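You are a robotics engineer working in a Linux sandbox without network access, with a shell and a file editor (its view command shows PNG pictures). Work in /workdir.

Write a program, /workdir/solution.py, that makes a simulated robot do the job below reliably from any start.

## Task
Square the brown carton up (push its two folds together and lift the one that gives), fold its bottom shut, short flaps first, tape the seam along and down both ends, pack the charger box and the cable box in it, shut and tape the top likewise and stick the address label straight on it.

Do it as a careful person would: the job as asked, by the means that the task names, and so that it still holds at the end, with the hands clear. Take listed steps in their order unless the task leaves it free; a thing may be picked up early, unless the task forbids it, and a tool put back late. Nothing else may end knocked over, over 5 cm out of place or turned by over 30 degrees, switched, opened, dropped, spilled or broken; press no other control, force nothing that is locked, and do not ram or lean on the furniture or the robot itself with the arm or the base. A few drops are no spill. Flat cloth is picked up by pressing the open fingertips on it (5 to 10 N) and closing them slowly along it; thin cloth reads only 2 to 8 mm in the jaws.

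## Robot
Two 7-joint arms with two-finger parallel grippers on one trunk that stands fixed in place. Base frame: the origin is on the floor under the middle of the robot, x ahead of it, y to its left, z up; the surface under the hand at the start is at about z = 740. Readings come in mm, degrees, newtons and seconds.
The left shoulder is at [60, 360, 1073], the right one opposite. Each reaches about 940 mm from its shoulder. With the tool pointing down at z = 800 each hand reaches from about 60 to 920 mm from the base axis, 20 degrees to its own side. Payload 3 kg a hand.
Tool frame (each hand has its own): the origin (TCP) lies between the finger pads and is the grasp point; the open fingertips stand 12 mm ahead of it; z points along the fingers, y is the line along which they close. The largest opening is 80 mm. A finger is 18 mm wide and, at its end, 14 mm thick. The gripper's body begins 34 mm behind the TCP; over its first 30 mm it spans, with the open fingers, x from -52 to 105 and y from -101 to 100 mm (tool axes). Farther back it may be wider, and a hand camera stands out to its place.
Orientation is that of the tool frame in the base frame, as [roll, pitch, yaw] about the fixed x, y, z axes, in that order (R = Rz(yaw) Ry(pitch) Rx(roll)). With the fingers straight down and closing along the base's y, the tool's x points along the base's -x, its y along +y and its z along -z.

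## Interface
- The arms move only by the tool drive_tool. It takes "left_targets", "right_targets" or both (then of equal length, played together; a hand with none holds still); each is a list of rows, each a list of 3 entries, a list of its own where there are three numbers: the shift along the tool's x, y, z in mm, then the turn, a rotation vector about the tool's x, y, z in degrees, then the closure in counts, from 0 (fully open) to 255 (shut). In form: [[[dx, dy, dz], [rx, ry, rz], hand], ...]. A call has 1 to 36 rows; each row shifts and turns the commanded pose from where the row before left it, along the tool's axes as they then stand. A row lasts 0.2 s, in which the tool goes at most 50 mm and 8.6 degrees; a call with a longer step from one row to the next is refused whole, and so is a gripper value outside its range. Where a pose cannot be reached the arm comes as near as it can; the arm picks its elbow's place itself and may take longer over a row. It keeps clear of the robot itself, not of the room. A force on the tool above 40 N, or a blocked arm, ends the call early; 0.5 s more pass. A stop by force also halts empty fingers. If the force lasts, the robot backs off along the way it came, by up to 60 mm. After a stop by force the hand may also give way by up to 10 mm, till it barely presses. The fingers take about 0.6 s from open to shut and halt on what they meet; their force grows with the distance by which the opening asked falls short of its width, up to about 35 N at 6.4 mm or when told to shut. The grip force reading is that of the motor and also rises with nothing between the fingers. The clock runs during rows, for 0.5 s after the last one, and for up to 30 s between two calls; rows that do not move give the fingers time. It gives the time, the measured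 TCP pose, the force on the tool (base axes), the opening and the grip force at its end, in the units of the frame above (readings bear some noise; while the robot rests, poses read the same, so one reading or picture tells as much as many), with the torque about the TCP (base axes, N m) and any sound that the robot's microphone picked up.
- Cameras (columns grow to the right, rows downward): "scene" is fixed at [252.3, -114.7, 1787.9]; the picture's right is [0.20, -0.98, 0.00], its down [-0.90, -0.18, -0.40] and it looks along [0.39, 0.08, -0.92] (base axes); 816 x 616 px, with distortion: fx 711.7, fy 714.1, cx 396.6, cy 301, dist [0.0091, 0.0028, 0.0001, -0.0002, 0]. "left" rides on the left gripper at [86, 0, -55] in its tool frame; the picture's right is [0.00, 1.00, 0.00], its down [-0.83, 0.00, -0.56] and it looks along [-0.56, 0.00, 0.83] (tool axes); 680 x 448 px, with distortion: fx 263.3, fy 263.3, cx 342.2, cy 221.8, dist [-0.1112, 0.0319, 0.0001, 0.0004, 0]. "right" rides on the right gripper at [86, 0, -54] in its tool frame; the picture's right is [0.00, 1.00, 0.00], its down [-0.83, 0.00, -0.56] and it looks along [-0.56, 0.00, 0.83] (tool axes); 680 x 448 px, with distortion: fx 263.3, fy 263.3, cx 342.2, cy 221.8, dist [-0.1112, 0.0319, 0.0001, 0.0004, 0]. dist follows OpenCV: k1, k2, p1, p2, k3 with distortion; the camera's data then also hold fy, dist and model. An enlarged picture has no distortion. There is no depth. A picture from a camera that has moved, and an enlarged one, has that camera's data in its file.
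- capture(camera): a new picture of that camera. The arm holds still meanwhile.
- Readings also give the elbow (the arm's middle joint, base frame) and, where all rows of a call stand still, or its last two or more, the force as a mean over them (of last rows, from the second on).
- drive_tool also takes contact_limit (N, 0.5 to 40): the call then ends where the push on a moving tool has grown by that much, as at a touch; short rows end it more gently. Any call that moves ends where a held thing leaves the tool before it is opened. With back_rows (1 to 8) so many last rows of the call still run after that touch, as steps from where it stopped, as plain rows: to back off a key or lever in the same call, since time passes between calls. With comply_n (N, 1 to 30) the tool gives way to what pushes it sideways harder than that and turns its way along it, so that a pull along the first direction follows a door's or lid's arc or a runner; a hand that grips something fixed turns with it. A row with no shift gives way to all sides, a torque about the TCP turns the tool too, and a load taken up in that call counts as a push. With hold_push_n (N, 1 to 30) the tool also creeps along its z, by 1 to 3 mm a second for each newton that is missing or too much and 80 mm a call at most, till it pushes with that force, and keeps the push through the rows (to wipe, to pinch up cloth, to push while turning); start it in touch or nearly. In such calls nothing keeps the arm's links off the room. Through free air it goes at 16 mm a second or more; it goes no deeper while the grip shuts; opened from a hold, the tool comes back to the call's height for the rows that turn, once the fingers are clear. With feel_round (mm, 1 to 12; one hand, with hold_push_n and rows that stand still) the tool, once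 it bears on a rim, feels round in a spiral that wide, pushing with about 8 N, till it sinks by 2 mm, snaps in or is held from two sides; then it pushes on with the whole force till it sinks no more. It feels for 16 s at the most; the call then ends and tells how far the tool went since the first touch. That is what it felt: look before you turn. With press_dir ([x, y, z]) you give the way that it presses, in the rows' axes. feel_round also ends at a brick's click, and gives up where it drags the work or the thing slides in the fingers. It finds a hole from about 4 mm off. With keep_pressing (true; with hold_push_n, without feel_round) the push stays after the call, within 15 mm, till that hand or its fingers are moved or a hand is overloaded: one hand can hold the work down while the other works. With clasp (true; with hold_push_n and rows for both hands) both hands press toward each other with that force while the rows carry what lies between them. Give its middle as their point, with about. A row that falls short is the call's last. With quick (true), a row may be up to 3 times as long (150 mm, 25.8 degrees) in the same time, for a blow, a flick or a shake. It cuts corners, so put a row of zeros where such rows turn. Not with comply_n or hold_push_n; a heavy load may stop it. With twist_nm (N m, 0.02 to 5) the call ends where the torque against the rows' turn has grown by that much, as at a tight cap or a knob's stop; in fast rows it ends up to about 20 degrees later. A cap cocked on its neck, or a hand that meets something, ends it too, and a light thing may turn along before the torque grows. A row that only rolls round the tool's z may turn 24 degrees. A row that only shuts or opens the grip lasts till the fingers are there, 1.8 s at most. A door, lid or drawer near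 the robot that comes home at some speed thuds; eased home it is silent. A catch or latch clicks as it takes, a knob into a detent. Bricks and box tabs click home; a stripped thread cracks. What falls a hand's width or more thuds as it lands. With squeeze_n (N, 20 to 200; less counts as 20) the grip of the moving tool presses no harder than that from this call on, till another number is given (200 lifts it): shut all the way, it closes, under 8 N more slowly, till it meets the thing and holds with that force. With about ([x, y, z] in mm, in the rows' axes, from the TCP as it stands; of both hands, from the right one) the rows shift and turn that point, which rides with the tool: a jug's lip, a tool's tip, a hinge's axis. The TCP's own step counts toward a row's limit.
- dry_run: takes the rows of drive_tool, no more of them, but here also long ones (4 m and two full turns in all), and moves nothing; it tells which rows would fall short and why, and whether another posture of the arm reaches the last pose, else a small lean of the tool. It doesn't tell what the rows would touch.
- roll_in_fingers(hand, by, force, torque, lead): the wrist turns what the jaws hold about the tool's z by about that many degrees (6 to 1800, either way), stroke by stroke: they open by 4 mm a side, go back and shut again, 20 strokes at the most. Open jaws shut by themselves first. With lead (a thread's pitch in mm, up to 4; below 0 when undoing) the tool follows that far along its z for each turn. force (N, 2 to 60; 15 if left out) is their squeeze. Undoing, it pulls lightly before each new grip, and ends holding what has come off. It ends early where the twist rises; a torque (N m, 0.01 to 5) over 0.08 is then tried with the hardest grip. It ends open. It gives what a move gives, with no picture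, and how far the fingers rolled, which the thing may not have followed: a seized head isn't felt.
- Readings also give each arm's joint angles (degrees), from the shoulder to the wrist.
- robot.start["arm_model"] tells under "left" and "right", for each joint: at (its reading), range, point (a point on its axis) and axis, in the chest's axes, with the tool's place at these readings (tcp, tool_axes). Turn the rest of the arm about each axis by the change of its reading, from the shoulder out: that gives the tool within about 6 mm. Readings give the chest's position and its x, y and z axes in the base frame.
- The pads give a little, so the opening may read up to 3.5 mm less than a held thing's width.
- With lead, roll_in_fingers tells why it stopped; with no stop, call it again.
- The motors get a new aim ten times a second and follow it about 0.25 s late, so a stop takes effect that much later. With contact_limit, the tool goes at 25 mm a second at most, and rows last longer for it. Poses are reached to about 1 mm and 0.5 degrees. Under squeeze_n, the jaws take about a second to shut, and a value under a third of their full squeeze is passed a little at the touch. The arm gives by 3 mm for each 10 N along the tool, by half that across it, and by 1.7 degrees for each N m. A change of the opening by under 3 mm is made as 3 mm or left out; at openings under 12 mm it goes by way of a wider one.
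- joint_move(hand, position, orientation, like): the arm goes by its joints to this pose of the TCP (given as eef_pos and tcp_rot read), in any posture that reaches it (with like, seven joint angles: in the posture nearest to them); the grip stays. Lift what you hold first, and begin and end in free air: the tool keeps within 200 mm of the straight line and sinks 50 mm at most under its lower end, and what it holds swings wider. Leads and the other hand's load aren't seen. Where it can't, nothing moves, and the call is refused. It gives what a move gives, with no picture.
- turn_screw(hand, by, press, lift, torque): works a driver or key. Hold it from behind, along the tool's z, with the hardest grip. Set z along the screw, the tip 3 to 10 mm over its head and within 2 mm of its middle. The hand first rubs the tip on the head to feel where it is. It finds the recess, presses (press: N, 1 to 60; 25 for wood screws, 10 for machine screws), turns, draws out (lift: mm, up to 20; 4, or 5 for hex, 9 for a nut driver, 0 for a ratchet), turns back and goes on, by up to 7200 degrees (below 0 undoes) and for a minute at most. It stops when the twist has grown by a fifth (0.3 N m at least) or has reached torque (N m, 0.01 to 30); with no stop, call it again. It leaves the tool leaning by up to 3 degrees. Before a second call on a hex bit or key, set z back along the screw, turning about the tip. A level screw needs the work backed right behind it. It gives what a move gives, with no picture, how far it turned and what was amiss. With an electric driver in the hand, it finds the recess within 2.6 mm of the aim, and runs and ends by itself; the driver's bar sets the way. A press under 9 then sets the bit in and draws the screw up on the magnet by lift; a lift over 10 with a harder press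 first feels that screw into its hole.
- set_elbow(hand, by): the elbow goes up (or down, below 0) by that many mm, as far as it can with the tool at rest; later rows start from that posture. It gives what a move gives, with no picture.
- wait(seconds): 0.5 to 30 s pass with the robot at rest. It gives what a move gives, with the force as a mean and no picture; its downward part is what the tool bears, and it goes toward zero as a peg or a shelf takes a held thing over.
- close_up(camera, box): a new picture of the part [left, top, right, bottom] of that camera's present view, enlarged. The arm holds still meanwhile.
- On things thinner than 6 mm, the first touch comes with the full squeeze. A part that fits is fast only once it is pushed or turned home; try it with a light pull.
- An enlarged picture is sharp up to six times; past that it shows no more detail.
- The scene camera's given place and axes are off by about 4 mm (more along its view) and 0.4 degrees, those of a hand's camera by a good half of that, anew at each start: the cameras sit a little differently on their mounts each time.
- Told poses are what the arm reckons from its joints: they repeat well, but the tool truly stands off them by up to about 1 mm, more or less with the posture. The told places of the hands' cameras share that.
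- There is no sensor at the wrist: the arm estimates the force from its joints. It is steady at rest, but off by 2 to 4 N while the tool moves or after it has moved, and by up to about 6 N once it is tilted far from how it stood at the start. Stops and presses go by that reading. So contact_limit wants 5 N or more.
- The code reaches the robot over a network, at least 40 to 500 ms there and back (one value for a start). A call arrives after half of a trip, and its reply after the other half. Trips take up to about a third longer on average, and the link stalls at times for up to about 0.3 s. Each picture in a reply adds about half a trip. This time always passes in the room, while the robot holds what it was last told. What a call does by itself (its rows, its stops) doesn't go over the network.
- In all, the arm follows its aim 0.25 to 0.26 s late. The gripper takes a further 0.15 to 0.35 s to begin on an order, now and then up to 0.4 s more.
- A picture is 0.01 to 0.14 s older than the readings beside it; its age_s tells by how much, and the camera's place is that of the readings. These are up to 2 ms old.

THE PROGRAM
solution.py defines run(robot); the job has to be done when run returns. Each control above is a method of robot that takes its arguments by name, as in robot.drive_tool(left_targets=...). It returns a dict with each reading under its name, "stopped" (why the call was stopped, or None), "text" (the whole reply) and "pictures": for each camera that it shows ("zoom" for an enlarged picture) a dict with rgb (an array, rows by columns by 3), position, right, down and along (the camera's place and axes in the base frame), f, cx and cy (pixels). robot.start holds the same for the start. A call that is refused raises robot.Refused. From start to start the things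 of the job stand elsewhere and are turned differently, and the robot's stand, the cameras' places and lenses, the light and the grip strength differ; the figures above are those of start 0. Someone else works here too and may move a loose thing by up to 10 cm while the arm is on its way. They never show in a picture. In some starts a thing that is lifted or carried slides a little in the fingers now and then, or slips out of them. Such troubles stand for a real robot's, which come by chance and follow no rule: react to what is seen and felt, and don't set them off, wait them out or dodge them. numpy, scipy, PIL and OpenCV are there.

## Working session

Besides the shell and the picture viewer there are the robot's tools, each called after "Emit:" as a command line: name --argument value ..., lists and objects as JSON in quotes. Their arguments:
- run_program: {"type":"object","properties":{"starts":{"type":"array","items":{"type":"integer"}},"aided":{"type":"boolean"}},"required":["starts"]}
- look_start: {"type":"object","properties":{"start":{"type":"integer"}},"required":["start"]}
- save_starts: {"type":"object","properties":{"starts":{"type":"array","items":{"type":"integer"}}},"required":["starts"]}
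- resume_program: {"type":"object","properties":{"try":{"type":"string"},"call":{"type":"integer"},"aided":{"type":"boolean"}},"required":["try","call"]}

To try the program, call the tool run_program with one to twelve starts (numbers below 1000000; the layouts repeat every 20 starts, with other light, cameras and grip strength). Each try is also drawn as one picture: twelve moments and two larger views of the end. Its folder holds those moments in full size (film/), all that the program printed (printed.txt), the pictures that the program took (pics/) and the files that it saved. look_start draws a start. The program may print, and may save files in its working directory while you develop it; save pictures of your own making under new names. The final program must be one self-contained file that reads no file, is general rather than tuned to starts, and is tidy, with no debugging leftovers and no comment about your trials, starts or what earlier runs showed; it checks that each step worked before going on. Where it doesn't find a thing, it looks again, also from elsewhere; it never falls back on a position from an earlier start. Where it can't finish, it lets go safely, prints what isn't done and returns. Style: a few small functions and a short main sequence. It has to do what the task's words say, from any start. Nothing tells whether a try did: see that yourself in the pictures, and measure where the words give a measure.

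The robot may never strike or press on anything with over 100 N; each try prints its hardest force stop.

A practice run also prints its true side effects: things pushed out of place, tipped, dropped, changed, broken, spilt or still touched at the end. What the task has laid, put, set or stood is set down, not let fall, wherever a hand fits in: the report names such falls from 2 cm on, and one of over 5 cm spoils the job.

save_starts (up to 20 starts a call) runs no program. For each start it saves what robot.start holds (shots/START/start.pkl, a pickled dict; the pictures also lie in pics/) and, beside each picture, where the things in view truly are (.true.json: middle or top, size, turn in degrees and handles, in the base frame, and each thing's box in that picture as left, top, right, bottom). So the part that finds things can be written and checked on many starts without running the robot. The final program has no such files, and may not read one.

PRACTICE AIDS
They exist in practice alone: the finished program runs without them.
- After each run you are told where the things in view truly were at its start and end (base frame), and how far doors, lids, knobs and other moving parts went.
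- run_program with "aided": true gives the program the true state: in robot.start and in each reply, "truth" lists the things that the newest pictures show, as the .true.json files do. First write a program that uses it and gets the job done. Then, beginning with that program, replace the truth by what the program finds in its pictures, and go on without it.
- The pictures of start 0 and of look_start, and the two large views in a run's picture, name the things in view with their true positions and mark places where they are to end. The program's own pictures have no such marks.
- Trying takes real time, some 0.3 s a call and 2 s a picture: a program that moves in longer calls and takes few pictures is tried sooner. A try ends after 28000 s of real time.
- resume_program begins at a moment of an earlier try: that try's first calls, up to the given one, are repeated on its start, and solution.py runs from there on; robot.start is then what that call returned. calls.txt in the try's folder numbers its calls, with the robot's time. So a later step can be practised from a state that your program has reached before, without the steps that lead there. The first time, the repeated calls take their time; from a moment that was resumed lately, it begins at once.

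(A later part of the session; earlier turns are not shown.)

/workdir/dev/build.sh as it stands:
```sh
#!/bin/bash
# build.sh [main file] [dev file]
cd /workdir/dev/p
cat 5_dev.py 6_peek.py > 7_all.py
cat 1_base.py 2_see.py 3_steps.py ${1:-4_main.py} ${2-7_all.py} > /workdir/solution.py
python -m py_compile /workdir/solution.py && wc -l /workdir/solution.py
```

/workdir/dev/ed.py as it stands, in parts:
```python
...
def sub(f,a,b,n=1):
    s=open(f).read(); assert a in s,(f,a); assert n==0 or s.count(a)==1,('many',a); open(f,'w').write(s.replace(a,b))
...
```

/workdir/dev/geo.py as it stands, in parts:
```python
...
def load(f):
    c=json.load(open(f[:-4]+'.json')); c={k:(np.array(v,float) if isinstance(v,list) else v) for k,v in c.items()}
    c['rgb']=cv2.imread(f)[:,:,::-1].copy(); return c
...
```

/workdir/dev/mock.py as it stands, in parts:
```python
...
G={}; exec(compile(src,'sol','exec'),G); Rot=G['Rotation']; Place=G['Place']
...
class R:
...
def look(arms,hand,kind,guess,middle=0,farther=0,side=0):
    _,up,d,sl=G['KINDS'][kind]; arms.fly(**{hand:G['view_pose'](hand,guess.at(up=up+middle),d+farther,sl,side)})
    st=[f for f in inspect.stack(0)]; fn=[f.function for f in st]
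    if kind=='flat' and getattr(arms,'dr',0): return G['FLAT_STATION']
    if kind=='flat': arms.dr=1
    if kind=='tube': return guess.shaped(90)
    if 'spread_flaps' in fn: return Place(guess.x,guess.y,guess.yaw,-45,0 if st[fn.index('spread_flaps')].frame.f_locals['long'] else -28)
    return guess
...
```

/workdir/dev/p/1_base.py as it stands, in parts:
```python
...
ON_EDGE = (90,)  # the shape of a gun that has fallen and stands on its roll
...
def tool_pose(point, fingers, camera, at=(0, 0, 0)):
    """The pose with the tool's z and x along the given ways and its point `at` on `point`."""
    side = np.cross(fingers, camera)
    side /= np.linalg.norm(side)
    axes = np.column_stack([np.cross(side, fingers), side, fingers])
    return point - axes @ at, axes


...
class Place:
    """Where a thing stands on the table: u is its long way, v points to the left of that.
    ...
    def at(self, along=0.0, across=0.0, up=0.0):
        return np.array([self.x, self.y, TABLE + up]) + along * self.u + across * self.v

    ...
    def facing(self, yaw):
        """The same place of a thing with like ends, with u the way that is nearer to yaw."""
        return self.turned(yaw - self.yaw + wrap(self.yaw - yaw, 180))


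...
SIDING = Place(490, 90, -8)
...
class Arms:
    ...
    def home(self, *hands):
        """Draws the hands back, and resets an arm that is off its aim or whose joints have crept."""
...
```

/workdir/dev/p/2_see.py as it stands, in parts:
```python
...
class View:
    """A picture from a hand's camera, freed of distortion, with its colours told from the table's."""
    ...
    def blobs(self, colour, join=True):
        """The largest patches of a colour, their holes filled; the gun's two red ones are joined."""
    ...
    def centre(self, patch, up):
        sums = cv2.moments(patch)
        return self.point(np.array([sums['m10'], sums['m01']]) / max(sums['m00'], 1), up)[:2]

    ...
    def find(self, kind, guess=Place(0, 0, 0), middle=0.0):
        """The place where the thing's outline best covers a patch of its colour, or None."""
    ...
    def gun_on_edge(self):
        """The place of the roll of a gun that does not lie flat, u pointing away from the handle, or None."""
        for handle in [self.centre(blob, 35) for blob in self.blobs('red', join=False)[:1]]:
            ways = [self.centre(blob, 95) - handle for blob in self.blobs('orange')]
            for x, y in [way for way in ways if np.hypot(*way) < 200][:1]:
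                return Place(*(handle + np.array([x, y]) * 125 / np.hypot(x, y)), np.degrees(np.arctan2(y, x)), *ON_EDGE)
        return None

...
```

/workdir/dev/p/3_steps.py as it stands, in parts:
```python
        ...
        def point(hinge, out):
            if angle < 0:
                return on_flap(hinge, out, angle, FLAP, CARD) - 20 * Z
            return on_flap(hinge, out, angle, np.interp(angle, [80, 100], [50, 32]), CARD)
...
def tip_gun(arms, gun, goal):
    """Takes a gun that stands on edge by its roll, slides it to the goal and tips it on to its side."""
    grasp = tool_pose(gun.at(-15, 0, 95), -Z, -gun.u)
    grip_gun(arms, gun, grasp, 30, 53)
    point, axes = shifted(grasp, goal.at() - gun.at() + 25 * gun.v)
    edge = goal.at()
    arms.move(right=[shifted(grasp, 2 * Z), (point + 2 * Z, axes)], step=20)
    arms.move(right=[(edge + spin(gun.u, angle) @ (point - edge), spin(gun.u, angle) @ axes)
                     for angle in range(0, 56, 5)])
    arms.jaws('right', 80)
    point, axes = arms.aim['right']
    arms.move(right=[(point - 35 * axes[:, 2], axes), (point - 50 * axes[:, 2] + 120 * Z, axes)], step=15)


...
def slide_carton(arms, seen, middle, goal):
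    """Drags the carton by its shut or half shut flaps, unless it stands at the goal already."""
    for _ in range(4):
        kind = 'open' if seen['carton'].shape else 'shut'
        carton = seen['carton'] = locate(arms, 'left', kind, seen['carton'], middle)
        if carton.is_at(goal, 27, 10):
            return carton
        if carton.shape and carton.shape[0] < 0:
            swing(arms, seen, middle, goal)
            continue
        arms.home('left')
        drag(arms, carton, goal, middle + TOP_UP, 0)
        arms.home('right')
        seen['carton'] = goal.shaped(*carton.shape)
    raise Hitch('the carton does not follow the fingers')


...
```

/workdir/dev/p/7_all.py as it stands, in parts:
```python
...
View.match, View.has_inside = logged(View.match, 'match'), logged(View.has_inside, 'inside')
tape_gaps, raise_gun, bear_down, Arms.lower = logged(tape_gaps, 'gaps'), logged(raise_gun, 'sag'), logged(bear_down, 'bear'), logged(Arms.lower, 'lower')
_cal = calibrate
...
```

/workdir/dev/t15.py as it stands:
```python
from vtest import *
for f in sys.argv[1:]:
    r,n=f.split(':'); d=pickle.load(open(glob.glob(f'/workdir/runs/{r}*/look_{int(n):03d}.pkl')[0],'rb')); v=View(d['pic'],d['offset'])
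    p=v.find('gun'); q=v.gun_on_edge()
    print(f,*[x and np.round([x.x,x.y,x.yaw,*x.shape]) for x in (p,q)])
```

```bash
cd /workdir/dev; sed -n 715,770p ../runs/059_start127/log.txt | sed -E 's/ q\[[^]]*\]//g; s/ g[0-9]+//g; s/lay_tape://; s/bear_down/bd/' | cut -c1-190
```

```text
#589 t1282 raise_gun:953 R[502,-427,769] F[0,2,0] T[-0.4,0.1,0.0] o22.0
   truth red tape gun [544.0, -410.0, 770.0] 0.0 {'tilt': 0}
#590 t1286 raise_gun:955 R[548,-523,901] F[-2,5,-5] T[-0.4,0.4,-0.0] o22.0
   truth red tape gun [590.0, -506.0, 899.0] 16.0 {'tilt': 70}
  sag -> -0.48
  bear left -> 0.0
#592 t1294 1084 L[466,-24,926] F[-4,-1,20] T[-0.3,0.1,0.2] o0.0 R[759,-65,1022] F[1,5,-3] T[-0.3,-0.0,-0.2] o22.0
   truth red tape gun [758.0, -66.0, 977.0] 171.0 {'tilt': 90}
#593 t1297 1086 L[466,-24,926] F[-5,-1,21] T[-0.3,0.1,0.1] o0.0 R[741,-64,1057] F[5,4,-4] T[-0.0,-0.8,-0.1] o24.8 heard: rip, rip
   truth red tape gun [739.0, -66.0, 1010.0] 172.0 {'tilt': 90}
#594 t1302 1089 L[467,-24,926] F[-4,-1,20] T[-0.4,0.1,0.1] o0.0 R[652,-50,1127] F[-2,6,-4] T[0.3,0.0,-0.3] o22.0
   truth red tape gun [669.0, -54.0, 1080.0] -179.0 {'tilt': 90}
#595 t1303 1091 L[467,-24,926] F[-4,-1,20] T[-0.4,0.1,0.1] o0.0 R[652,-50,1115] F[-2,5,-3] T[0.0,0.2,-0.2] o22.0
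   truth red tape gun [668.0, -55.0, 1068.0] -179.0 {'tilt': 90}
#596 t1304 bd:650 R[652,-49,1112] F[-1,6,-2] T[0.3,0.2,-0.1] o22.0
#597 t1306 bd:650 R[653,-50,1111] F[-1,5,4] T[0.3,0.3,-0.2] o22.0 heard: rip
#598 t1307 bd:650 R[653,-50,1111] F[-1,5,6] T[0.3,0.3,-0.3] o22.0
  bear right -> 7.59
#599 t1309 1093 L[468,-24,927] F[-1,-1,19] T[-0.3,-0.0,0.1] o0.0 R[610,-43,1111] F[3,4,8] T[0.2,0.4,-0.1] o22.0 heard: rip
   truth red tape gun [626.0, -47.0, 1064.0] 175.0 {'tilt': 90}
#600 t1312 1094 L[521,27,927] F[-1,-2,13] T[-0.0,-0.0,0.2] o0.0 R[610,-43,1111] F[1,6,8] T[0.3,0.4,-0.2] o22.0
#601 t1314 bd:650 L[521,28,927] F[-2,-2,18] T[-0.0,-0.0,0.3] o0.0
#602 t1315 bd:650 L[522,28,927] F[-2,-2,23] T[-0.0,-0.1,0.3] o0.0
   truth brown carton [536.0, 41.0, 861.0] 172.0 {'tilt': 90}
  bear left -> 4.06
#603 t1319 1095 L[521,28,925] F[-2,-2,20] T[-0.0,-0.1,0.3] o0.0 R[470,-23,1110] F[2,5,4] T[0.0,0.4,-0.0] o22.0 heard: rip, snap
   truth brown carton [537.0, 50.0, 859.0] 172.0 {'tilt': 89}
   truth red tape gun [486.0, -27.0, 1064.0] 179.0 {'tilt': 90}
#604 t1324 1096 L[522,28,925] F[-2,-2,18] T[-0.0,-0.1,0.3] o0.0 R[292,4,1054] F[0,6,-1] T[-0.0,-0.1,-0.3] o22.0
   truth red tape gun [340.0, -5.0, 1044.0] -9.0 {'tilt': 90}
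#605 t1327 1097 L[562,-35,927] F[-1,-2,11] T[-0.1,0.1,0.2] o0.0 R[292,4,1054] F[-1,5,-2] T[0.2,-0.1,-0.3] o22.0 heard: rip
   truth brown carton [537.0, 44.0, 861.0] 172.0 {'tilt': 90}
#606 t1328 bd:650 L[563,-35,926] F[-1,-2,16] T[-0.1,0.0,0.2] o0.0
#607 t1329 bd:650 L[562,-35,926] F[-1,-2,21] T[-0.1,0.0,0.2] o0.0
  bear left -> 5.26
#608 t1332 1098 L[563,-35,926] F[-1,-2,21] T[-0.1,0.1,0.2] o0.0 R[265,7,1017] F[-1,4,-4] T[0.1,0.2,-0.1] o22.0
   truth red tape gun [313.0, -1.0, 1007.0] -9.0 {'tilt': 90}
#609 t1335 1099 L[562,-35,926] F[-1,-2,21] T[-0.2,0.0,0.2] o0.0 R[273,7,988] F[-8,6,-2] T[0.1,1.1,-0.4] o25.9 heard: rip
   truth red tape gun [322.0, -2.0, 974.0] -9.0 {'tilt': 90}
#610 t1338 1100 L[562,-35,926] F[-1,-2,22] T[-0.1,0.1,0.2] o0.0 R[331,-2,1029] F[-2,6,-4] T[0.1,0.3,-0.3] o24.1 heard: snap
   truth red tape gun [370.0, -10.0, 994.0] -10.0 {'tilt': 89}
#611 t1342 1101 L[563,-35,926] F[-1,-2,21] T[-0.0,0.1,0.2] o0.0 R[488,-328,973] F[-1,6,-3] T[-0.1,0.2,-0.3] o22.0
   truth red tape gun [521.0, -336.0, 931.0] -12.0 {'tilt': 89}
#612 t1344 1102 L[585,127,1080] F[-2,-2,0] T[-0.2,-0.1,0.2] o0.0 R[488,-328,973] F[0,6,-3] T[0.1,0.2,-0.1] o22.0
#613 t1346 lower_gun:960 R[547,-524,910] F[-2,5,-3] T[-0.5,0.3,0.1] o22.0
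   truth red tape gun [596.0, -505.0, 905.0] 15.0 {'tilt': 69}
#614 t1350 lower_gun:961 R[501,-426,771] F[-3,2,-3] T[-0.5,-0.1,0.1] o22.0
   truth red tape gun [552.0, -409.0, 772.0] 0.0 {'tilt': 1}
#615 t1354 return_gun:969 R[664,-622,768] F[-2,1,-2] T[-0.2,-0.2,-0.1] o22.0
   truth red tape gun [712.0, -600.0, 769.0] 7.0 {'tilt': 0}
#616 t1356 return_gun:970 R[664,-622,768] F[-2,1,2] T[-0.4,-0.4,0.0] o70.0
#617 t1358 return_gun:971 R[664,-622,918] F[0,2,2] T[-0.4,-0.1,0.1] o70.0
  match gun -> 0.8
#619 t1360 return_gun:974 R[431,-380,1121] F[0,0,2] T[-0.3,-0.3,-0.1] o70.0
#620 t1364 look:1242 L[477,-30,1225] F[-1,-1,0] T[0.0,-0.0,0.1] o0.0
@621 t1364 l shut 523,-29,-8 iou 0.94
```

```bash
cd /workdir/dev; sed -n 645,697p ../runs/059_start131/log.txt | sed -E 's/ q\[[^]]*\]//g; s/ g[0-9]+//g; s/lay_tape://; s/bear_down/bd/' | cut -c1-190 | grep -v "^  bear"
```

```text
  sag -> -0.47
#529 t1164 1084 L[468,-24,927] F[-3,-1,19] T[0.0,0.2,-0.0] o0.0 R[759,-61,1022] F[0,-1,-3] T[0.0,-0.0,-0.0] o21.8
   truth red tape gun [759.0, -63.0, 977.0] 172.0 {'tilt': 90}
#530 t1168 1086 L[468,-24,927] F[-3,-1,20] T[0.0,0.2,-0.0] o0.0 R[741,-60,1056] F[7,1,-1] T[-0.4,-1.0,-0.1] o25.0 heard: rip, rip
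   truth red tape gun [740.0, -62.0, 1010.0] 173.0 {'tilt': 89}
#531 t1172 1089 L[468,-24,927] F[-2,-2,18] T[0.0,0.4,-0.2] o0.0 R[652,-47,1126] F[0,1,0] T[-0.2,0.1,-0.2] o21.8
   truth red tape gun [668.0, -50.0, 1080.0] 178.0 {'tilt': 90}
#532 t1174 1091 L[468,-24,927] F[-2,-2,18] T[0.0,0.4,-0.2] o0.0 R[653,-47,1114] F[0,-1,2] T[-0.3,0.1,0.0] o21.8
#533 t1175 bd:650 R[653,-47,1112] F[0,-2,2] T[-0.2,0.2,-0.0] o21.8
   truth red tape gun [668.0, -51.0, 1067.0] 178.0 {'tilt': 90}
#534 t1176 bd:650 R[652,-47,1110] F[1,-1,6] T[-0.2,0.3,0.0] o21.8 heard: rip
#535 t1177 bd:650 R[652,-47,1110] F[1,-2,10] T[-0.2,0.3,0.0] o21.8
#536 t1178 bd:650 R[653,-47,1110] F[1,-2,12] T[-0.2,0.4,0.0] o21.8
#537 t1180 1093 L[469,-24,927] F[-1,-1,18] T[-0.2,0.2,0.0] o0.0 R[611,-41,1110] F[2,0,12] T[0.0,0.2,0.0] o21.8 heard: rip
   truth red tape gun [626.0, -45.0, 1064.0] 174.0 {'tilt': 90}
#538 t1184 1094 L[522,27,927] F[-1,-2,14] T[-0.2,0.1,0.1] o0.0 R[611,-41,1109] F[2,0,12] T[-0.0,0.3,0.0] o21.8
#539 t1185 bd:650 L[521,27,927] F[-1,-2,17] T[-0.2,0.2,0.1] o0.0
#540 t1186 bd:650 L[522,27,927] F[-1,-2,23] T[-0.2,0.2,0.1] o0.0
#541 t1190 1095 L[522,28,925] F[-1,-2,19] T[-0.0,0.1,0.2] o0.0 R[470,-21,1109] F[3,1,13] T[-0.2,0.4,-0.0] o21.8 heard: rip
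   truth brown carton [537.0, 52.0, 858.0] 172.0 {'tilt': 89}
   truth red tape gun [485.0, -25.0, 1063.0] -180.0 {'tilt': 90}
#542 t1195 1096 L[522,28,925] F[0,-2,18] T[-0.1,0.1,0.1] o0.0 R[292,3,1053] F[0,2,3] T[-0.3,-0.3,-0.1] o21.8
   truth red tape gun [338.0, -5.0, 1043.0] -8.0 {'tilt': 90}
#543 t1198 1097 L[562,-35,927] F[1,-2,12] T[-0.0,0.2,-0.0] o0.0 R[292,3,1053] F[-1,3,2] T[-0.1,-0.5,-0.2] o22.0 heard: snap, rip
   truth brown carton [536.0, 44.0, 860.0] 172.0 {'tilt': 90}
#544 t1200 bd:650 L[563,-35,927] F[0,-1,18] T[-0.1,0.0,0.0] o0.0
#545 t1201 bd:650 L[564,-35,926] F[-1,-1,20] T[-0.1,0.0,-0.0] o0.0
#546 t1204 1098 L[564,-35,926] F[0,-1,20] T[-0.2,0.1,-0.1] o0.0 R[265,7,1015] F[1,2,0] T[-0.3,0.2,0.1] o21.8
   truth red tape gun [311.0, -1.0, 1005.0] -8.0 {'tilt': 90}
#547 t1206 1099 L[564,-35,926] F[1,-2,19] T[-0.1,0.2,-0.2] o0.0 R[274,5,986] F[-5,0,-1] T[-0.2,1.0,-0.1] o24.1 heard: rip, rip
   truth brown carton [543.0, 39.0, 860.0] 174.0 {'tilt': 90}
   truth red tape gun [321.0, -3.0, 979.0] -9.0 {'tilt': 90}
#548 t1209 1100 L[564,-35,926] F[0,-2,19] T[-0.3,0.2,-0.0] o0.0 R[331,-2,1028] F[2,2,0] T[-0.2,0.2,0.1] o22.8 heard: snap
   truth red tape gun [370.0, -10.0, 998.0] -10.0 {'tilt': 89}
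#549 t1213 1101 L[564,-35,926] F[0,-1,19] T[-0.3,0.2,-0.2] o0.0 R[491,-328,971] F[-1,-1,1] T[-0.5,0.2,-0.2] o21.8
   truth red tape gun [523.0, -334.0, 933.0] -11.0 {'tilt': 89}
#550 t1215 1102 L[585,127,1080] F[1,-3,1] T[0.1,0.0,-0.2] o0.0 R[491,-328,971] F[0,-1,2] T[-0.5,0.2,-0.2] o21.8
#551 t1218 lower_gun:960 R[549,-521,909] F[2,0,-1] T[-0.4,0.2,0.1] o21.8
   truth red tape gun [596.0, -503.0, 905.0] 15.0 {'tilt': 69}
#552 t1221 lower_gun:961 R[503,-425,770] F[2,-2,-3] T[0.2,0.5,0.1] o22.0
   truth red tape gun [550.0, -408.0, 770.0] 0.0 {'tilt': 0}
#553 t1224 return_gun:969 R[645,-614,768] F[-1,-2,0] T[0.3,-0.1,0.2] o21.8
   truth red tape gun [693.0, -602.0, 769.0] -5.0 {'tilt': 0}
#554 t1227 return_gun:970 R[645,-615,768] F[-1,-2,1] T[0.3,-0.0,0.0] o70.3
#555 t1228 return_gun:971 R[645,-614,918] F[2,-2,0] T[0.3,0.3,0.0] o70.3
  match gun -> 0.63
#557 t1232 return_gun:974 R[433,-379,1120] F[2,-2,2] T[0.2,0.2,0.1] o70.3
#559 t1237 look:1242 L[478,-30,1225] F[0,0,0] T[-0.2,0.1,-0.1] o0.0
@560 t1237 l shut 533,-34,-7 iou 0.95
```

```bash
cd /workdir/dev; python - <<'E'
import pickle,glob
d=pickle.load(open('/workdir/runs/059_start131/look_560.pkl','rb'))
for t in d['truth']:
    if 'carton' in str(t.get('name')) : print(str(t)[:900])
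E
for s in 113 114 127 131; do echo $s drags $(grep -c "drag:.*" ../runs/059_start$s/log.txt) $(grep -c "SIDING\|l open" ../runs/059_start$s/log.txt); done
```

```text
{'name': 'brown carton', 'centre': [544.0, 37.0, 861.0], 'size': [200.0, 101.0, 4.0], 'yaw': 174.0, 'tilt': 90, 'foot_top_z': [810.0, 912.0]}
{'name': 'brown carton inside', 'top': [536.0, -34.0, 906.0], 'size': [188.0, 128.0], 'yaw': 174.0}
{'name': 'brown carton right bottom flap', 'centre': [467.0, -28.0, 908.0], 'handles': [[497.0, -10.0, 908.0]], 'moves': 'turns', 'axis': [0.15, 0.99, 0.0], 'pivot': [432.0, -23.0, 908.0], 'now': 90.3, 'shut_open': [90.0, 0.0]}
{'name': 'brown carton back bottom flap', 'centre': [526.0, -69.0, 912.0], 'handles': [[497.0, -39.0, 911.0]], 'moves': 'turns', 'axis': [-0.99, 0.1, 0.0], 'pivot': [523.0, -105.0, 912.0], 'now': 90.4, 'shut_open': [90.0, 0.0]}
{'name': 'brown carton front bottom flap', 'centre': [540.0, 2.0, 912.0], 'handles': [[569.0, -29.0, 911.0]], 'moves': 'turns', 'axis': [0.99, -0.1, 0.0], 'pivot': [544.0, 37.0, 912.0], 'now': 90.3, 'shut_open': [90.0, 0.0]}
{'name': 'brown carton left bottom flap', 'centre': [599.0, -39.0, 908.0], 'handles': [[569.0, -57.0, 907.0]], 'moves': 'turns', 'axis': [-0.15, -0.99, 0.0], 'pivot': [634.0, -44.0, 908.0], 'now': 90.6, 'shut_open': [90.0, 0.0]}
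{'name': 'brown carton right wall', 'centre': [432.0, -23.0, 861.0], 'moves': 'turns', 'axis': [0.0, 0.0, 1.0], 'pivot': [444.0, 46.0, 861.0], 'now': 87.4, 'shut_open': [90.0, 0.0]}
{'name': 'brown carton back wall', 'centre': [523.0, -105.0, 861.0], 'moves': 'turns', 'axis': [0.0, 0.0, 1.0], 'pivot': [423.0, -93.0, 861.0], 'now': 92.6, 'shut_open': [90.0, 0.0]}
{'name': 'brown carton left wall', 'centre': [634.0, -45.0, 861.0], 'moves': 'turns', 'axis': [0.0, 0.0, 1.0], 'pivot': [622.0, -114.0, 861.0], 'now': 87.4, 'shut_open': [90.0, 0.0]}
{'name': 'brown carton right top flap', 'centre': [432.0, -23.0, 779.0], 'handles': [[432.0, -23.0, 751.0]], 'moves': 'turns', 'axis': [-0.15, -0.99, 0.0], 'pivot': [432.0, -23.0, 814.0], 'now': 0.5, 'shut_open': [90.0, 0.0]}
113 drags 45 20
114 drags 30 17
127 drags 45 27
131 drags 35 24
```

```bash
cd /workdir/dev; python - <<'E'
import pickle,glob
for s in (113,114,127,131):
    out=[];last=None
    for f in sorted(glob.glob(f'/workdir/runs/059_start{s}/look_*.pkl')):
        n=int(f[-7:-4])
        if n<95: continue
        d=pickle.load(open(f,'rb'))
        if d.get('kind') not in('open','shut'): continue
        t={x['name']:x for x in d['truth'] or [] if isinstance(x,dict) and 'name' in x}
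        g=lambda k: round(t['brown carton '+k]['now']) if 'brown carton '+k in t else None
        out.append(f"{n}:{g('front top flap')},{g('back top flap')}|{g('right top flap')},{g('left top flap')}|w{g('right wall')} y{d['found'] and round(d['found'][1])}")
    print(s,' '.join(out))
E
```

```text
113 97:None,None|0,None|w87 y-35 99:None,None|0,None|w87 y-35 106:None,None|0,None|w88 y-39 108:None,None|0,None|w88 y-38 119:None,1|None,None|w87 y-35 121:None,1|None,None|w87 y-36 154:None,None|None,None|w87 y-35 165:None,None|None,None|w87 y87 205:None,None|None,None|w87 y87 217:None,None|None,None|w87 y-31 250:None,None|None,None|w87 y-32 260:None,None|None,None|w88 y88 310:None,None|None,None|w88 y88 322:None,None|None,None|w87 y-30 355:None,None|None,None|w87 y-29 365:None,None|None,None|w87 y88 413:None,None|None,None|w87 y88 424:None,None|None,None|w87 y-30 549:None,None|None,None|w87 y-31 595:None,None|0,None|w87 y-37
114 98:None,None|0,None|w90 y-33 100:None,None|0,None|w90 y-33 111:None,None|None,None|w87 y-31 113:None,None|None,None|w87 y-31 146:None,None|None,None|w88 y-29 155:None,None|None,None|w88 y89 206:None,None|None,None|w88 y89 215:None,None|None,None|w88 y-31 274:None,None|None,None|w88 y-29 335:None,None|None,None|w88 y-26 368:None,None|None,None|w87 y-24 377:None,None|None,None|w87 y88 436:None,None|None,None|w87 y88 447:None,None|None,None|w87 y-30 494:None,None|None,None|w87 y-35
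127 98:None,None|0,None|w89 y-42 100:None,None|0,None|w89 y-42 111:None,1|None,None|w87 y-35 113:None,1|None,None|w87 y-34 171:None,1|None,None|w88 y-33 203:None,None|None,None|w87 y-30 212:None,None|None,None|w88 y88 262:None,None|None,None|w88 y88 271:None,None|None,None|w87 y-30 304:None,None|None,None|w88 y-27 313:None,None|None,None|w87 y86 363:None,None|None,None|w87 y86 372:None,0|None,None|w87 y-29 405:None,None|None,None|w87 y-25 420:None,None|None,None|w87 y88 459:None,None|None,None|w87 y89 473:None,None|None,None|w87 y-30 504:None,None|None,None|w87 y-26 514:None,None|None,None|w87 y87 563:None,None|None,None|w87 y87 572:None,None|None,None|w87 y-30 621:None,None|None,None|w87 y-29 633:None,None|None,None|w87 y-28 682:None,None|None,None|w87 y-26 696:None,None|None,None|w87 y-25 746:None,None|None,None|w87 y-27 758:None,None|None,None|w87 y-28 807:None,None|None,None|w87 y-31
131 101:None,None|0,None|w89 y-36 103:None,None|0,None|w89 y-37 114:None,0|None,None|w87 y-32 116:None,0|None,None|w87 y-32 148:None,None|None,None|w88 y-27 157:None,None|None,None|w87 y86 207:None,None|None,None|w87 y86 217:None,2|None,None|w87 y-31 250:None,None|None,None|w87 y-30 263:None,None|None,None|w87 y88 313:None,None|None,None|w87 y88 324:None,None|None,None|w87 y-29 407:None,None|None,None|w87 y-26 441:None,None|None,None|w87 y-24 450:None,None|None,None|w88 y86 500:None,None|None,None|w88 y86 510:None,None|None,None|w87 y-30 560:None,None|0,None|w87 y-34 572:None,None|None,None|w87 y-34 618:None,None|None,None|w87 y-30 666:None,None|0,None|w87 y-31 678:None,None|None,None|w87 y-31 730:None,None|None,None|w87 y-28 778:None,None|0,None|w87 y-30
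```

```bash
cd /workdir/dev; cp -r p p_bak_059; cat ed.py; cat vtest.py | head -30; cat > t16.py <<'E'
from vtest import *
def new(v):
    for handle in [v.centre(blob, 35) for blob in v.blobs('red', join=False)[:1]]:
        for blob in v.blobs('orange')[:1]:
            way = v.centre(blob, 95) - handle
            u = way/np.hypot(*way)
            edge = cv2.findContours(blob, cv2.RETR_EXTERNAL, cv2.CHAIN_APPROX_SIMPLE)[0][0][:,0]
            back = min((v.point(p, 75)[:2]-handle)@u for p in edge)
            return Place(*(handle+u*(back+50)), np.degrees(np.arctan2(u[1],u[0]))), np.hypot(*way)
    return None,0
for f in sorted(glob.glob('/workdir/runs/05[89]*/look_*.pkl')):
    d=pickle.load(open(f,'rb'))
    if d.get('kind')!='gun': continue
    log=open(f.rsplit('/',1)[0]+'/log.txt').read(); n=int(f[-7:-4])
    import re
    before=log[:log.find(f'\n@{n} ')]
    m=re.findall(r"truth red tape gun \[(.*?)\] (\S+) \{'tilt': (\d+)\}",before)
    if not m or not 30<int(m[-1][2])<150: continue
    c=np.array(eval(m[-1][0])); yaw=float(m[-1][1])
    v=View(d['pic'],d['offset']); q=v.gun_on_edge(); p,w=new(v)
    print(f[-28:-4], c, yaw, m[-1][2], 'found',d['found'] and np.round(d['found']), 'old', q and np.round([q.x,q.y,q.yaw]), 'new', p and np.round([p.x,p.y,p.yaw,w]))
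E
python t16.py
```

```text
B,T,S,M,V=['/workdir/dev/p/'+f for f in ('1_base.py','2_truth.py','3_steps.py','4_main.py','2_see.py')]
def sub(f,a,b,n=1):
    s=open(f).read(); assert a in s,(f,a); assert n==0 or s.count(a)==1,('many',a); open(f,'w').write(s.replace(a,b))
def func(f,name,new):
    import re
    s=open(f).read(); m=re.search(r'^def '+name+r'\(.*?(?=^\S|\Z)',s.replace('def '+name+'(','def '+name+'(',1),re.S|re.M) if 0 else None
    i=s.index('\ndef '+name+'(')+1; j=i+1
    while True:
        j=s.find('\n',j)+1
        if j==0 or j>=len(s): j=len(s); break
        if s[j] not in ' \n': break
    open(f,'w').write(s[:i]+(new.strip('\n')+'\n\n\n' if new.strip() else '')+s[j:])
import sys,glob,json,time,pickle; sys.path.insert(0,'/workdir/dev')
import numpy as np,cv2,itertools
from geo import load
P='/workdir/dev/p/'
G={'itertools':itertools}; exec(compile(''.join(open(P+f).read() for f in ('1_base.py','2_see.py','3_steps.py')),'sol','exec'),G); globals().update({k:v for k,v in G.items() if k[0]!='_'})
def truth(n):
    T={}
    for f in glob.glob(f'/workdir/shots/{n}/pics/*.true.json'):
        for v in json.load(open(f)).values():
            if isinstance(v,list): T.update({t['name']:t for t in v if isinstance(t,dict)})
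    o={}
    for k,nm,d in (('charger','charger box',90),('cable','cable box',90),('label','address label',90),('gun','red tape gun',0)):
        if nm in T: o[k]=Place(*T[nm]['centre'][:2],T[nm]['yaw']+d)
    if 'brown carton' in T: t=T['brown carton']; p=np.array(t['centre'])+70*heading(t['yaw']); o['flat']=Place(p[0],p[1],t['yaw'])
    return o
def overlay(pic,v,items):
    im=cv2.undistort(pic['rgb'],v.lens,pic['dist'])[:FINGER_ROW,:,::-1].copy()
    for p,kind,mid in items:
        d=v.draw(p,outline(kind,p,mid)); cv2.drawContours(im,cv2.findContours((d>128).astype('u1'),cv2.RETR_LIST,cv2.CHAIN_APPROX_NONE)[0],-1,(0,255,0),1)
    return im
if __name__=='__main__':
    for n in range(20):
        T=truth(n); s=f'{n:2d}'
        for cam in ('left','right'):
            v=View(load(glob.glob(f'/workdir/shots/{n}/pics/*_{cam}.png')[0])); s+=' |'
            for k,t in T.items():
                pts=v.pixels(t.at()+np.vstack(outline(k,(),0))@np.array([t.u,t.v,Z]))
                if (pts<0).any() or pts[:,0].max()>680 or pts[:,1].max()>295: continue
                p=v.find(k)
                s+=f' {k[:3]} '+('NONE' if p is None else f'{p.x-t.x:.1f},{p.y-t.y:.1f},{wrap(p.yaw-t.yaw,360 if k=="gun" else 180):.1f}')+f'({100*v.misfit:.0f})'
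ns/059_start113/look_248 [ 463. -278.  789.] 172.0 90 found [ 415. -270.  173.   90.] old [ 415. -270.  173.] new [414. 198. 105. 473.]
ns/059_start113/look_263 [ 463. -278.  789.] 172.0 90 found [ 417. -267.  172.   90.] old [ 417. -267.  172.] new [ 427. -269.  172.  145.]
ns/059_start114/look_144 [ 706. -215.  789.] -173.0 90 found [ 662. -216. -172.   90.] old [ 662. -216. -172.] new [415. 182. 134. 519.]
ns/059_start114/look_158 [ 706. -215.  789.] -173.0 90 found [ 661. -220. -171.   90.] old [ 661. -220. -171.] new [ 672. -218. -171.  147.]
ns/059_start114/look_366 [ 415. -233.  789.] 171.0 90 found [ 367. -224.  173.   90.] old [ 367. -224.  173.] new [418. 203.  99. 417.]
ns/059_start114/look_380 [ 415. -233.  789.] 171.0 90 found [ 368. -220.  171.   90.] old [ 368. -220.  171.] new [ 379. -222.  171.  144.]
ns/059_start115/look_144 [ 736. -109.  861.] 158.0 95 found None old None new [421. 175. 152. 599.]
ns/059_start115/look_159 [ 832. -129.  815.] 167.0 90 found [ 934. -160.  -20.    0.] old [ 662. -125.  175.] new [ 710. -129.  175.   90.]
ns/059_start115/look_161 [ 832. -129.  815.] 167.0 90 found [ 841. -123.  175.   90.] old [ 841. -123.  175.] new [ 801. -120.  175.  172.]
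ns/059_start115/look_163 [ 832. -129.  815.] 167.0 90 found [1082. -248.  -53.   90.] old [1082. -248.  -53.] new [ 807. -119.  171.  282.]
ns/059_start115/look_165 [ 832. -129.  815.] 167.0 90 found [1022. -195.  -43.   90.] old [1022. -195.  -43.] new [ 885. -336. -101.  217.]
ns/059_start115/look_172 [ 832. -129.  815.] 167.0 90 found None old None new [ 819. -115. -178.  210.]
ns/059_start115/look_177 [ 832. -129.  815.] 167.0 90 found [ 933. -160.  -20.    0.] old [ 663. -125.  175.] new [ 712. -129.  175.   91.]
ns/059_start115/look_179 [ 832. -129.  815.] 167.0 90 found [ 842. -123.  176.   90.] old [ 842. -123.  176.] new [ 801. -120.  176.  173.]
ns/059_start115/look_181 [ 832. -129.  815.] 167.0 90 found [1083. -247.  -52.   90.] old [1083. -247.  -52.] new [ 807. -119.  172.  281.]
ns/059_start115/look_183 [ 832. -129.  815.] 167.0 90 found [1022. -195.  -43.   90.] old [1022. -195.  -43.] new [ 885. -336. -101.  217.]
ns/059_start115/look_190 [ 832. -129.  815.] 167.0 90 found None old None new [ 821. -116. -178.  210.]
ns/059_start115/look_195 [ 832. -129.  815.] 167.0 90 found [ 935. -159.  -20.    0.] old [ 665. -126.  176.] new [ 714. -130.  176.   91.]
ns/059_start115/look_197 [ 832. -129.  815.] 167.0 90 found [ 841. -123.  175.   90.] old [ 841. -123.  175.] new [ 801. -120.  175.  170.]
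ns/059_start115/look_199 [ 832. -129.  815.] 167.0 90 found [1084. -247.  -51.   90.] old [1084. -247.  -51.] new [ 806. -119.  171.  280.]
ns/059_start115/look_201 [ 832. -129.  815.] 167.0 90 found [1022. -195.  -43.   90.] old [1022. -195.  -43.] new [ 886. -335. -101.  216.]
ns/059_start115/look_209 [ 832. -129.  815.] 167.0 90 found None old None new [ 818. -116. -179.  208.]
ns/059_start115/look_214 [ 832. -129.  815.] 167.0 90 found [ 933. -160.  -20.    0.] old [ 662. -125.  175.] new [ 711. -129.  175.   90.]
ns/059_start115/look_216 [ 832. -129.  815.] 167.0 90 found [ 842. -124.  175.   90.] old [ 842. -124.  175.] new [ 801. -120.  175.  174.]
ns/059_start115/look_218 [ 832. -129.  815.] 167.0 90 found [1083. -247.  -52.   90.] old [1083. -247.  -52.] new [ 806. -119.  171.  279.]
ns/059_start115/look_220 [ 832. -129.  815.] 167.0 90 found [1023. -195.  -43.   90.] old [1023. -195.  -43.] new [ 886. -335. -101.  216.]
ns/059_start115/look_227 [ 832. -129.  815.] 167.0 90 found [ 805. -127. -172.   90.] old [ 805. -127. -172.] new [ 814. -126. -172.   90.]
ns/059_start115/look_229 [ 832. -129.  815.] 167.0 90 found [ 806. -127. -172.   90.] old [ 806. -127. -172.] new [ 814. -126. -172.   92.]
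ns/059_start127/look_201 [ 637. -245.  789.] 175.0 90 found [ 589. -237.  176.   90.] old [ 589. -237.  176.] new [412. 183. 125. 511.]
ns/059_start127/look_215 [ 637. -245.  789.] 175.0 90 found [ 590. -239.  176.   90.] old [ 590. -239.  176.] new [ 603. -239.  176.  146.]
ns/059_start127/look_302 [ 696. -279.  789.] 175.0 90 found [ 651. -271.  175.   90.] old [ 651. -271.  175.] new [413. 183. 128. 575.]
ns/059_start127/look_316 [ 696. -279.  789.] 175.0 90 found [ 649. -271.  175.   90.] old [ 649. -271.  175.] new [ 660. -272.  175.  146.]
ns/059_start127/look_502 [ 572. -242.  789.] -179.0 90 found [ 523. -238. -179.   90.] old [ 523. -238. -179.] new [412. 188. 119. 466.]
ns/059_start127/look_517 [ 572. -242.  789.] -179.0 90 found [ 525. -241. -178.   90.] old [ 525. -241. -178.] new [ 544. -241. -178.  145.]
ns/059_start129/look_143 [ 729. -109.  857.] 174.0 90 found None old None new [423. 179. 150. 593.]
ns/059_start129/look_158 [ 810. -131.  815.] 165.0 90 found [ 657. -123.  175.   90.] old [ 657. -123.  175.] new [ 716. -128.  175.   92.]
ns/059_start129/look_160 [ 810. -131.  815.] 165.0 90 found [ 944. -128.  178.    0.] old [ 788. -118.  171.] new [ 802. -120.  171.  193.]
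ns/059_start129/look_162 [ 810. -131.  815.] 165.0 90 found [ 808. -126.  167.   90.] old [ 808. -126.  167.] new [ 779. -119.  167.  135.]
ns/059_start129/look_164 [ 810. -131.  815.] 165.0 90 found [ 886. -241. -137.   90.] old [ 886. -241. -137.] new [ 797. -121.  169.  271.]
ns/059_start129/look_171 [ 810. -131.  815.] 165.0 90 found None old None new [ 796. -119.  179.  217.]
ns/059_start129/look_176 [ 810. -131.  815.] 165.0 90 found [ 658. -124.  175.   90.] old [ 658. -124.  175.] new [ 720. -129.  175.   92.]
ns/059_start129/look_178 [ 810. -131.  815.] 165.0 90 found [ 943. -127.  180.    0.] old [ 789. -119.  172.] new [ 800. -120.  172.  195.]
ns/059_start129/look_180 [ 810. -131.  815.] 165.0 90 found [ 808. -126.  167.   90.] old [ 808. -126.  167.] new [ 779. -119.  167.  136.]
ns/059_start129/look_182 [ 810. -131.  815.] 165.0 90 found [ 886. -241. -137.   90.] old [ 886. -241. -137.] new [ 787. -120.  169.  271.]
ns/059_start129/look_189 [ 810. -131.  815.] 165.0 90 found None old None new [ 795. -120.  179.  217.]
ns/059_start129/look_194 [ 810. -131.  815.] 165.0 90 found [ 658. -122.  175.   90.] old [ 658. -122.  175.] new [ 720. -128.  175.   93.]
ns/059_start129/look_196 [ 810. -131.  815.] 165.0 90 found [ 945. -135.  169.    0.] old [ 790. -119.  171.] new [ 801. -120.  171.  196.]
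ns/059_start129/look_198 [ 810. -131.  815.] 165.0 90 found [ 807. -125.  168.   90.] old [ 807. -125.  168.] new [ 779. -120.  168.  134.]
ns/059_start129/look_200 [ 810. -131.  815.] 165.0 90 found [ 886. -241. -137.   90.] old [ 886. -241. -137.] new [ 795. -121.  169.  270.]
ns/059_start129/look_207 [ 810. -131.  815.] 165.0 90 found None old None new [ 795. -119.  179.  217.]
ns/059_start129/look_212 [ 810. -131.  815.] 165.0 90 found [ 659. -124.  175.   90.] old [ 659. -124.  175.] new [ 721. -129.  175.   91.]
ns/059_start129/look_214 [ 810. -131.  815.] 165.0 90 found [ 943. -127.  180.    0.] old [ 790. -119.  172.] new [ 800. -120.  172.  196.]
ns/059_start129/look_216 [ 810. -131.  815.] 165.0 90 found [ 808. -126.  167.   90.] old [ 808. -126.  167.] new [ 779. -119.  167.  136.]
ns/059_start129/look_218 [ 810. -131.  815.] 165.0 90 found [ 886. -241. -137.   90.] old [ 886. -241. -137.] new [ 788. -120.  169.  271.]
ns/059_start129/look_225 [ 810. -131.  815.] 165.0 90 found None old None new [ 796. -119.  179.  215.]
ns/059_start129/look_230 [ 810. -131.  815.] 165.0 90 found [ 658. -122.  175.   90.] old [ 658. -122.  175.] new [ 719. -128.  175.   92.]
ns/059_start129/look_232 [ 810. -131.  815.] 165.0 90 found [ 945. -136.  166.    0.] old [ 789. -118.  171.] new [ 801. -120.  171.  195.]
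ns/059_start129/look_234 [ 810. -131.  815.] 165.0 90 found [ 807. -125.  169.   90.] old [ 807. -125.  169.] new [ 780. -120.  169.  133.]
ns/059_start129/look_236 [ 810. -131.  815.] 165.0 90 found [ 886. -241. -137.   90.] old [ 886. -241. -137.] new [ 788. -120.  169.  271.]
ns/059_start131/look_146 [ 661. -239.  789.] 175.0 90 found [ 615. -230.  174.   90.] old [ 615. -230.  174.] new [527. 193. 116. 464.]
ns/059_start131/look_160 [ 661. -239.  789.] 175.0 90 found [ 615. -232.  175.   90.] old [ 615. -232.  175.] new [ 626. -233.  175.  148.]
ns/059_start131/look_248 [ 648. -285.  789.] 171.0 90 found [ 602. -275.  171.   90.] old [ 602. -275.  171.] new [527. 196. 112. 506.]
ns/059_start131/look_266 [ 648. -285.  789.] 171.0 90 found [ 602. -274.  171.   90.] old [ 602. -274.  171.] new [ 613. -276.  171.  148.]
ns/059_start131/look_355 [ 537. -531.  786.] -18.0 90 found [ 565. -536.  -19.   90.] old [ 565. -536.  -19.] new [540. 207.  82. 676.]
ns/059_start131/look_357 [ 537. -531.  786.] -18.0 90 found [ 578. -545.  -20.   90.] old [ 578. -545.  -20.] new [ 559. -538.  -20.   99.]
ns/059_start131/look_439 [ 412. -277.  789.] 172.0 90 found [ 363. -267.  171.   90.] old [ 363. -267.  171.] new [539. 207.  84. 463.]
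ns/059_start131/look_453 [ 412. -277.  789.] 172.0 90 found [ 366. -267.  172.   90.] old [ 366. -267.  172.] new [ 376. -269.  172.  147.]
```

```bash
cd /workdir/dev; sed -n 1,200p mock.py | cut -c1-220 | head -70
```

```text
"""offline reach check: python mock.py layout..."""
import sys,re,json,glob,inspect; sys.path.insert(0,'/workdir/dev')
import numpy as np, aik, warnings; warnings.simplefilter('ignore')
np.set_printoptions(precision=0,suppress=True,linewidth=200)
src=''.join(open('/workdir/dev/p/'+f).read() for f in ('1_base.py','2_see.py','3_steps.py','4_main.py'))
G={}; exec(compile(src,'sol','exec'),G); Rot=G['Rotation']; Place=G['Place']
import os; M0=float(os.environ.get('M0',12)); F0=float(os.environ.get('F0',10))
def true_place(T,k):
    if k=='flat': t=T['brown carton']; p=np.array(t['centre'][:2])+70*G['heading'](t['yaw'])[:2]; return Place(*p,t['yaw'])
    t=T[{'gun':'red tape gun','label':'address label'}.get(k,k+' box')]; return Place(*t['centre'][:2],t['yaw']+(0 if k=='gun' else 90),*([] if k=='label' else [0]))
G['true_place']=true_place
GUN={2:(757,-575,15),3:(680,-640,-10),6:(680,-550,10),7:(700,-520,5),9:(690,-480,15),10:(600,-520,25),13:(600,-500,15),14:(700,-470,25),15:(720,-440,-12),16:(640,-530,0),18:(716,-436,-3)}
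HAND=np.array([[x,y,z] for x in(-19,19) for y in(-101,-50,0,50,101) for z in(-41,-64,-87,-110)]+[[-52,y,z] for y in(-16,16) for z in(-46,-83)]+[[95,y,-49] for y in(-13,13)]+[[107,y,-68] for y in(-13,13)])
class R:
    Refused=KeyError
    def __init__(s,n):
        s.P={'left':(np.array([500.,250,1050]),G['DOWN']),'right':(np.array([550.,-250,1020]),G['DOWN'])}; s.q={h:np.array([5,-10,7,135,3,55,10.]) for h in s.P}; s.t=0; s.log={}; s.open={'left':80,'right':80}
        T={}
        for f in glob.glob(f'/workdir/shots/{n}/pics/*.true.json'):
            for v in json.load(open(f)).values():
                if isinstance(v,list): T.update({t['name'].replace('brown carton ',''):t for t in v if isinstance(t,dict)})
        if 'red tape gun' not in T: T['red tape gun']=dict(centre=GUN[n][:2],yaw=GUN[n][2])
        if 'brown carton' not in T: t=T['inside']; T['brown carton']=dict(centre=np.array(t.get('centre',t.get('top')))-44*G['heading'](t['yaw']-90),yaw=t['yaw'])
        s.seen={'carton' if k=='flat' else k:G['true_place'](T,k) for k in ('flat','gun','label','charger','cable')}
        s.start=s.rep()
    def rep(s):
        r=dict(clock=s.t,stopped=None,text='')
        st=[f.function for f in inspect.stack(0)]
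        for h,(p,M) in s.P.items():
            r[h+'_eef_pos']=p; r[h+'_tcp_rot']=Rot.from_matrix(M).as_euler('xyz',degrees=True); r[h+'_joint angles']=s.q[h]; r[h+'_force']=[0,0,0]; r[h+'_grip_force']=22; r[h+'_torque']=[0,0,0]
            r[h+'_opening']=50 if 'pick_box' in st else 3 if 'swing' in st else 22
        return r
    def joint_move(s,hand,position,orientation,like): s.q[hand]=np.array(like,float); return s.rep()
    def wait(s,seconds): s.t+=seconds; return s.rep()
    def drive_tool(s,**k):
        st=[f for f in inspect.stack(0) if f.filename=='sol' and f.function not in('drive','move','both','fly','jaws','attempt','run','home','roll','locate','lower','hold')]
        key=(st[-1].function if st else 'run',st[0].lineno if st else 0)
        for h in s.P:
            rows=k.get(h+'_targets',[]); assert len(rows)<=36
            for i,(d,w,g) in enumerate(rows):
                assert np.linalg.norm(d)<=50 and np.linalg.norm(w)<=8.6,(key,d,w)
                p,M=s.P[h]; s.P[h]=p,M=p+M@d,M@Rot.from_rotvec(w,degrees=True).as_matrix()
                if i%2==0 or i==len(rows)-1:
                    q,m,E,W=aik.allik(h,p,M,3); ok=(abs(q[:,4])<150)&(E[:,2]>1050)&(E[:,1]*G['HANDS'][h]>100)&(abs(q[:,0])<130)&(abs(q[:,2])<130)&(abs(q[:,6]-s.q[h][6])<70)
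                    if ok.any():
                        j=np.argmax(np.where(ok,np.minimum(m,30)-0.15*abs(q-s.q[h]).max(1),-1e3)); s.q[h]=q[j]; mm=m[ok].max()
                    else: mm=-1
                    pts=p+HAND@M.T; L=s.seen['label']; d=pts-L.at(); d=np.c_[d@L.u,d@L.v,d[:,2]]; fd=min((np.abs(d-[26,0,0])-[59,60,76]).max(1).min(),(np.abs(d-[0,0,75])-[57,38,1]).max(1).min())
                    e=s.log.setdefault(key+(h,),[99,None,999,999,999])
                    if mm<e[0]: e[0],e[1]=mm,(st[0].lineno if st else 0,p,s.q[h])
                    e[2]=min(e[2],pts[:,2].min()-740); e[3]=min(e[3],fd); e[4]=min(e[4],(765+.65*(pts[:,2]-740)-pts[:,0])[pts[:,1]<100].min(initial=999))
        s.t+=0.2*max(len(v) for v in k.values() if isinstance(v,list))+0.8
        r=s.rep(); r['text']='heard: rip'; return r
def look(arms,hand,kind,guess,middle=0,farther=0,side=0):
    _,up,d,sl=G['KINDS'][kind]; arms.fly(**{hand:G['view_pose'](hand,guess.at(up=up+middle),d+farther,sl,side)})
    st=[f for f in inspect.stack(0)]; fn=[f.function for f in st]
    if kind=='flat' and getattr(arms,'dr',0): return G['FLAT_STATION']
    if kind=='flat': arms.dr=1
    if kind=='tube': return guess.shaped(90)
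    if 'spread_flaps' in fn: return Place(guess.x,guess.y,guess.yaw,-45,0 if st[fn.index('spread_flaps')].frame.f_locals['long'] else -28)
    return guess
class Vw:
    n=0
    def match(s,*a): return 1
    def has_inside(s,*a): Vw.n+=1; return Vw.n%2==0
    red=0
    def sample(s,im,p): return np.array([[0.],[1],[0]])
G['snap']=lambda a,h:Vw(); G['bear_down']=lambda *a:2
G['look']=look; G['handle_angle']=lambda a:0
def go(n,verbose):
```

```bash
cd /workdir/dev; python - <<'E'
from ed import *
s=open(V).read()
i=s.index("            ways = [self.centre(blob, 95)"); j=s.index("        return None\n\n    def by_slits")
s=s[:i]+'''            for tape in self.blobs('orange'):
                way = self.centre(tape, 95) - handle
                if np.hypot(*way) < 300:
                    way /= np.hypot(*way)
                    back = min((self.point(pixel, 75)[:2] - handle) @ way for pixel in np.argwhere(tape.T)[::5])
                    return Place(*(handle + way * (back + 62)), np.degrees(np.arctan2(way[1], way[0])), *ON_EDGE)
'''+s[j:]
open(V,'w').write(s)
sub(V,"    for _ in range(4):\n        found = look(arms, hand, kind, guess, middle)","    for _ in range(6):\n        found = look(arms, hand, kind, guess, middle)")
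sub(S,"grasp = tool_pose(gun.at(-15, 0, 95), -Z, -gun.u)","grasp = tool_pose(gun.at(-15, 0, 95), -Z, gun.facing(180).u)")
E
cat > t17.py <<'E'
from mock import *
for yaw in (150,165,180,195,-20,20,95,85,-85,-95):
  for xy in ((790,-120),(380,-250),(600,-520)):
    r=R(0); a=G['Arms'](r); a.home(); a.opening=lambda h:53; r.log={}
    G['tip_gun'](a,Place(*xy,yaw,90),G['GUN_STATION'])
    print(yaw,xy,[round(e[0]) for e in r.log.values()],'board',round(min(e[4] for e in r.log.values())),end=' | ')
  print()
E
tail -5 mock.py | cut -c1-200; python t17.py; python t15.py 059_start129:164 059_start113:263 059_start131:357 059_start115:163 059_start127:517
```

```text
    r.start=r.rep(); a=G['Arms'](r); a.home(); G['flip_gun'](a,Place(545,-410,0,90))
    print('layout',n,'time',int(r.t))
    for k,e in r.log.items():
        if verbose or e[0]<M0 or e[3]<F0 or e[4]<0: print(' ',*k,f'm{e[0]:.0f}',*e[1],f'tab{e[2]:.0f} feed{e[3]:.0f} board{e[4]:.0f}')
for n in sys.argv[2:]: go(int(n),sys.argv[1]=='v')
150 (790, -120) [38, 39, 39, 39, 41, 57, 57] board -17 | 150 (380, -250) [18, 14, 15, 15, 41, 57, 57] board 119 | 150 (600, -520) [36, 56, 56, 41, 41, 57, 57] board 119 | 
165 (790, -120) [38, 38, 38, 38, 42, 61, 61] board -2 | 165 (380, -250) [20, 16, 17, 17, 42, 61, 61] board 157 | 165 (600, -520) [36, 56, 56, 42, 42, 61, 61] board 157 | 
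180 (790, -120) [38, 37, 37, 38, 43, 52, 52] board 0 | 180 (380, -250) [20, 17, 16, 16, 40, 52, 52] board 196 | 180 (600, -520) [36, 56, 56, 44, 43, 52, 52] board 190 | 
195 (790, -120) [38, 37, 37, 37, 39, 42, 40] board -2 | 195 (380, -250) [20, 17, 17, 17, 35, 42, 40] board 236 | 195 (600, -520) [36, 56, 56, 44, 39, 42, 40] board 188 | 
-20 (790, -120) [37, 45, 45, 39, 36, 41, 41] board 25 | -20 (380, -250) [15, 12, 13, 12, 36, 41, 41] board 262 | -20 (600, -520) [36, 50, 51, 39, 36, 41, 41] board 215 | 
20 (790, -120) [37, 45, 45, 36, 36, 59, 59] board 25 | 20 (380, -250) [15, 11, 12, 12, 36, 59, 59] board 173 | 20 (600, -520) [36, 51, 51, 36, 36, 59, 59] board 173 | 
95 (790, -120) [34, 33, 33, 33, 37, 40, 35] board -40 | 95 (380, -250) [16, 12, 13, 13, 37, 40, 35] board 27 | 95 (600, -520) [35, 54, 54, 36, 37, 40, 35] board 27 | 
85 (790, -120) [37, 43, 43, 36, 36, 40, 32] board -38 | 85 (380, -250) [17, 13, 13, 13, 36, 40, 32] board 29 | 85 (600, -520) [35, 54, 54, 36, 36, 40, 32] board 29 | 
-85 (790, -120) [31, 31, 31, 31, -1, -1, -1] board -38 | -85 (380, -250) [17, 14, 15, 15, -1, -1, -1] board 183 | -85 (600, -520) [35, 52, 53, 44, -1, -1, -1] board 152 | 
-95 (790, -120) [38, 40, 40, 40, -1, -1, -1] board -40 | -95 (380, -250) [19, 15, 16, 16, -1, -1, -1] board 180 | -95 (600, -520) [35, 53, 53, 45, -1, -1, -1] board 150 | 
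059_start129:164 None [ 785. -119.  169.   90.]
059_start113:263 None [ 415. -267.  172.   90.]
059_start131:357 None [ 570. -542.  -20.   90.]
059_start115:163 None [ 795. -118.  171.   90.]
059_start127:517 None [ 532. -241. -178.   90.]
```

```bash
cd /workdir/dev; ./build.sh
```

```text
1291 /workdir/solution.py
```

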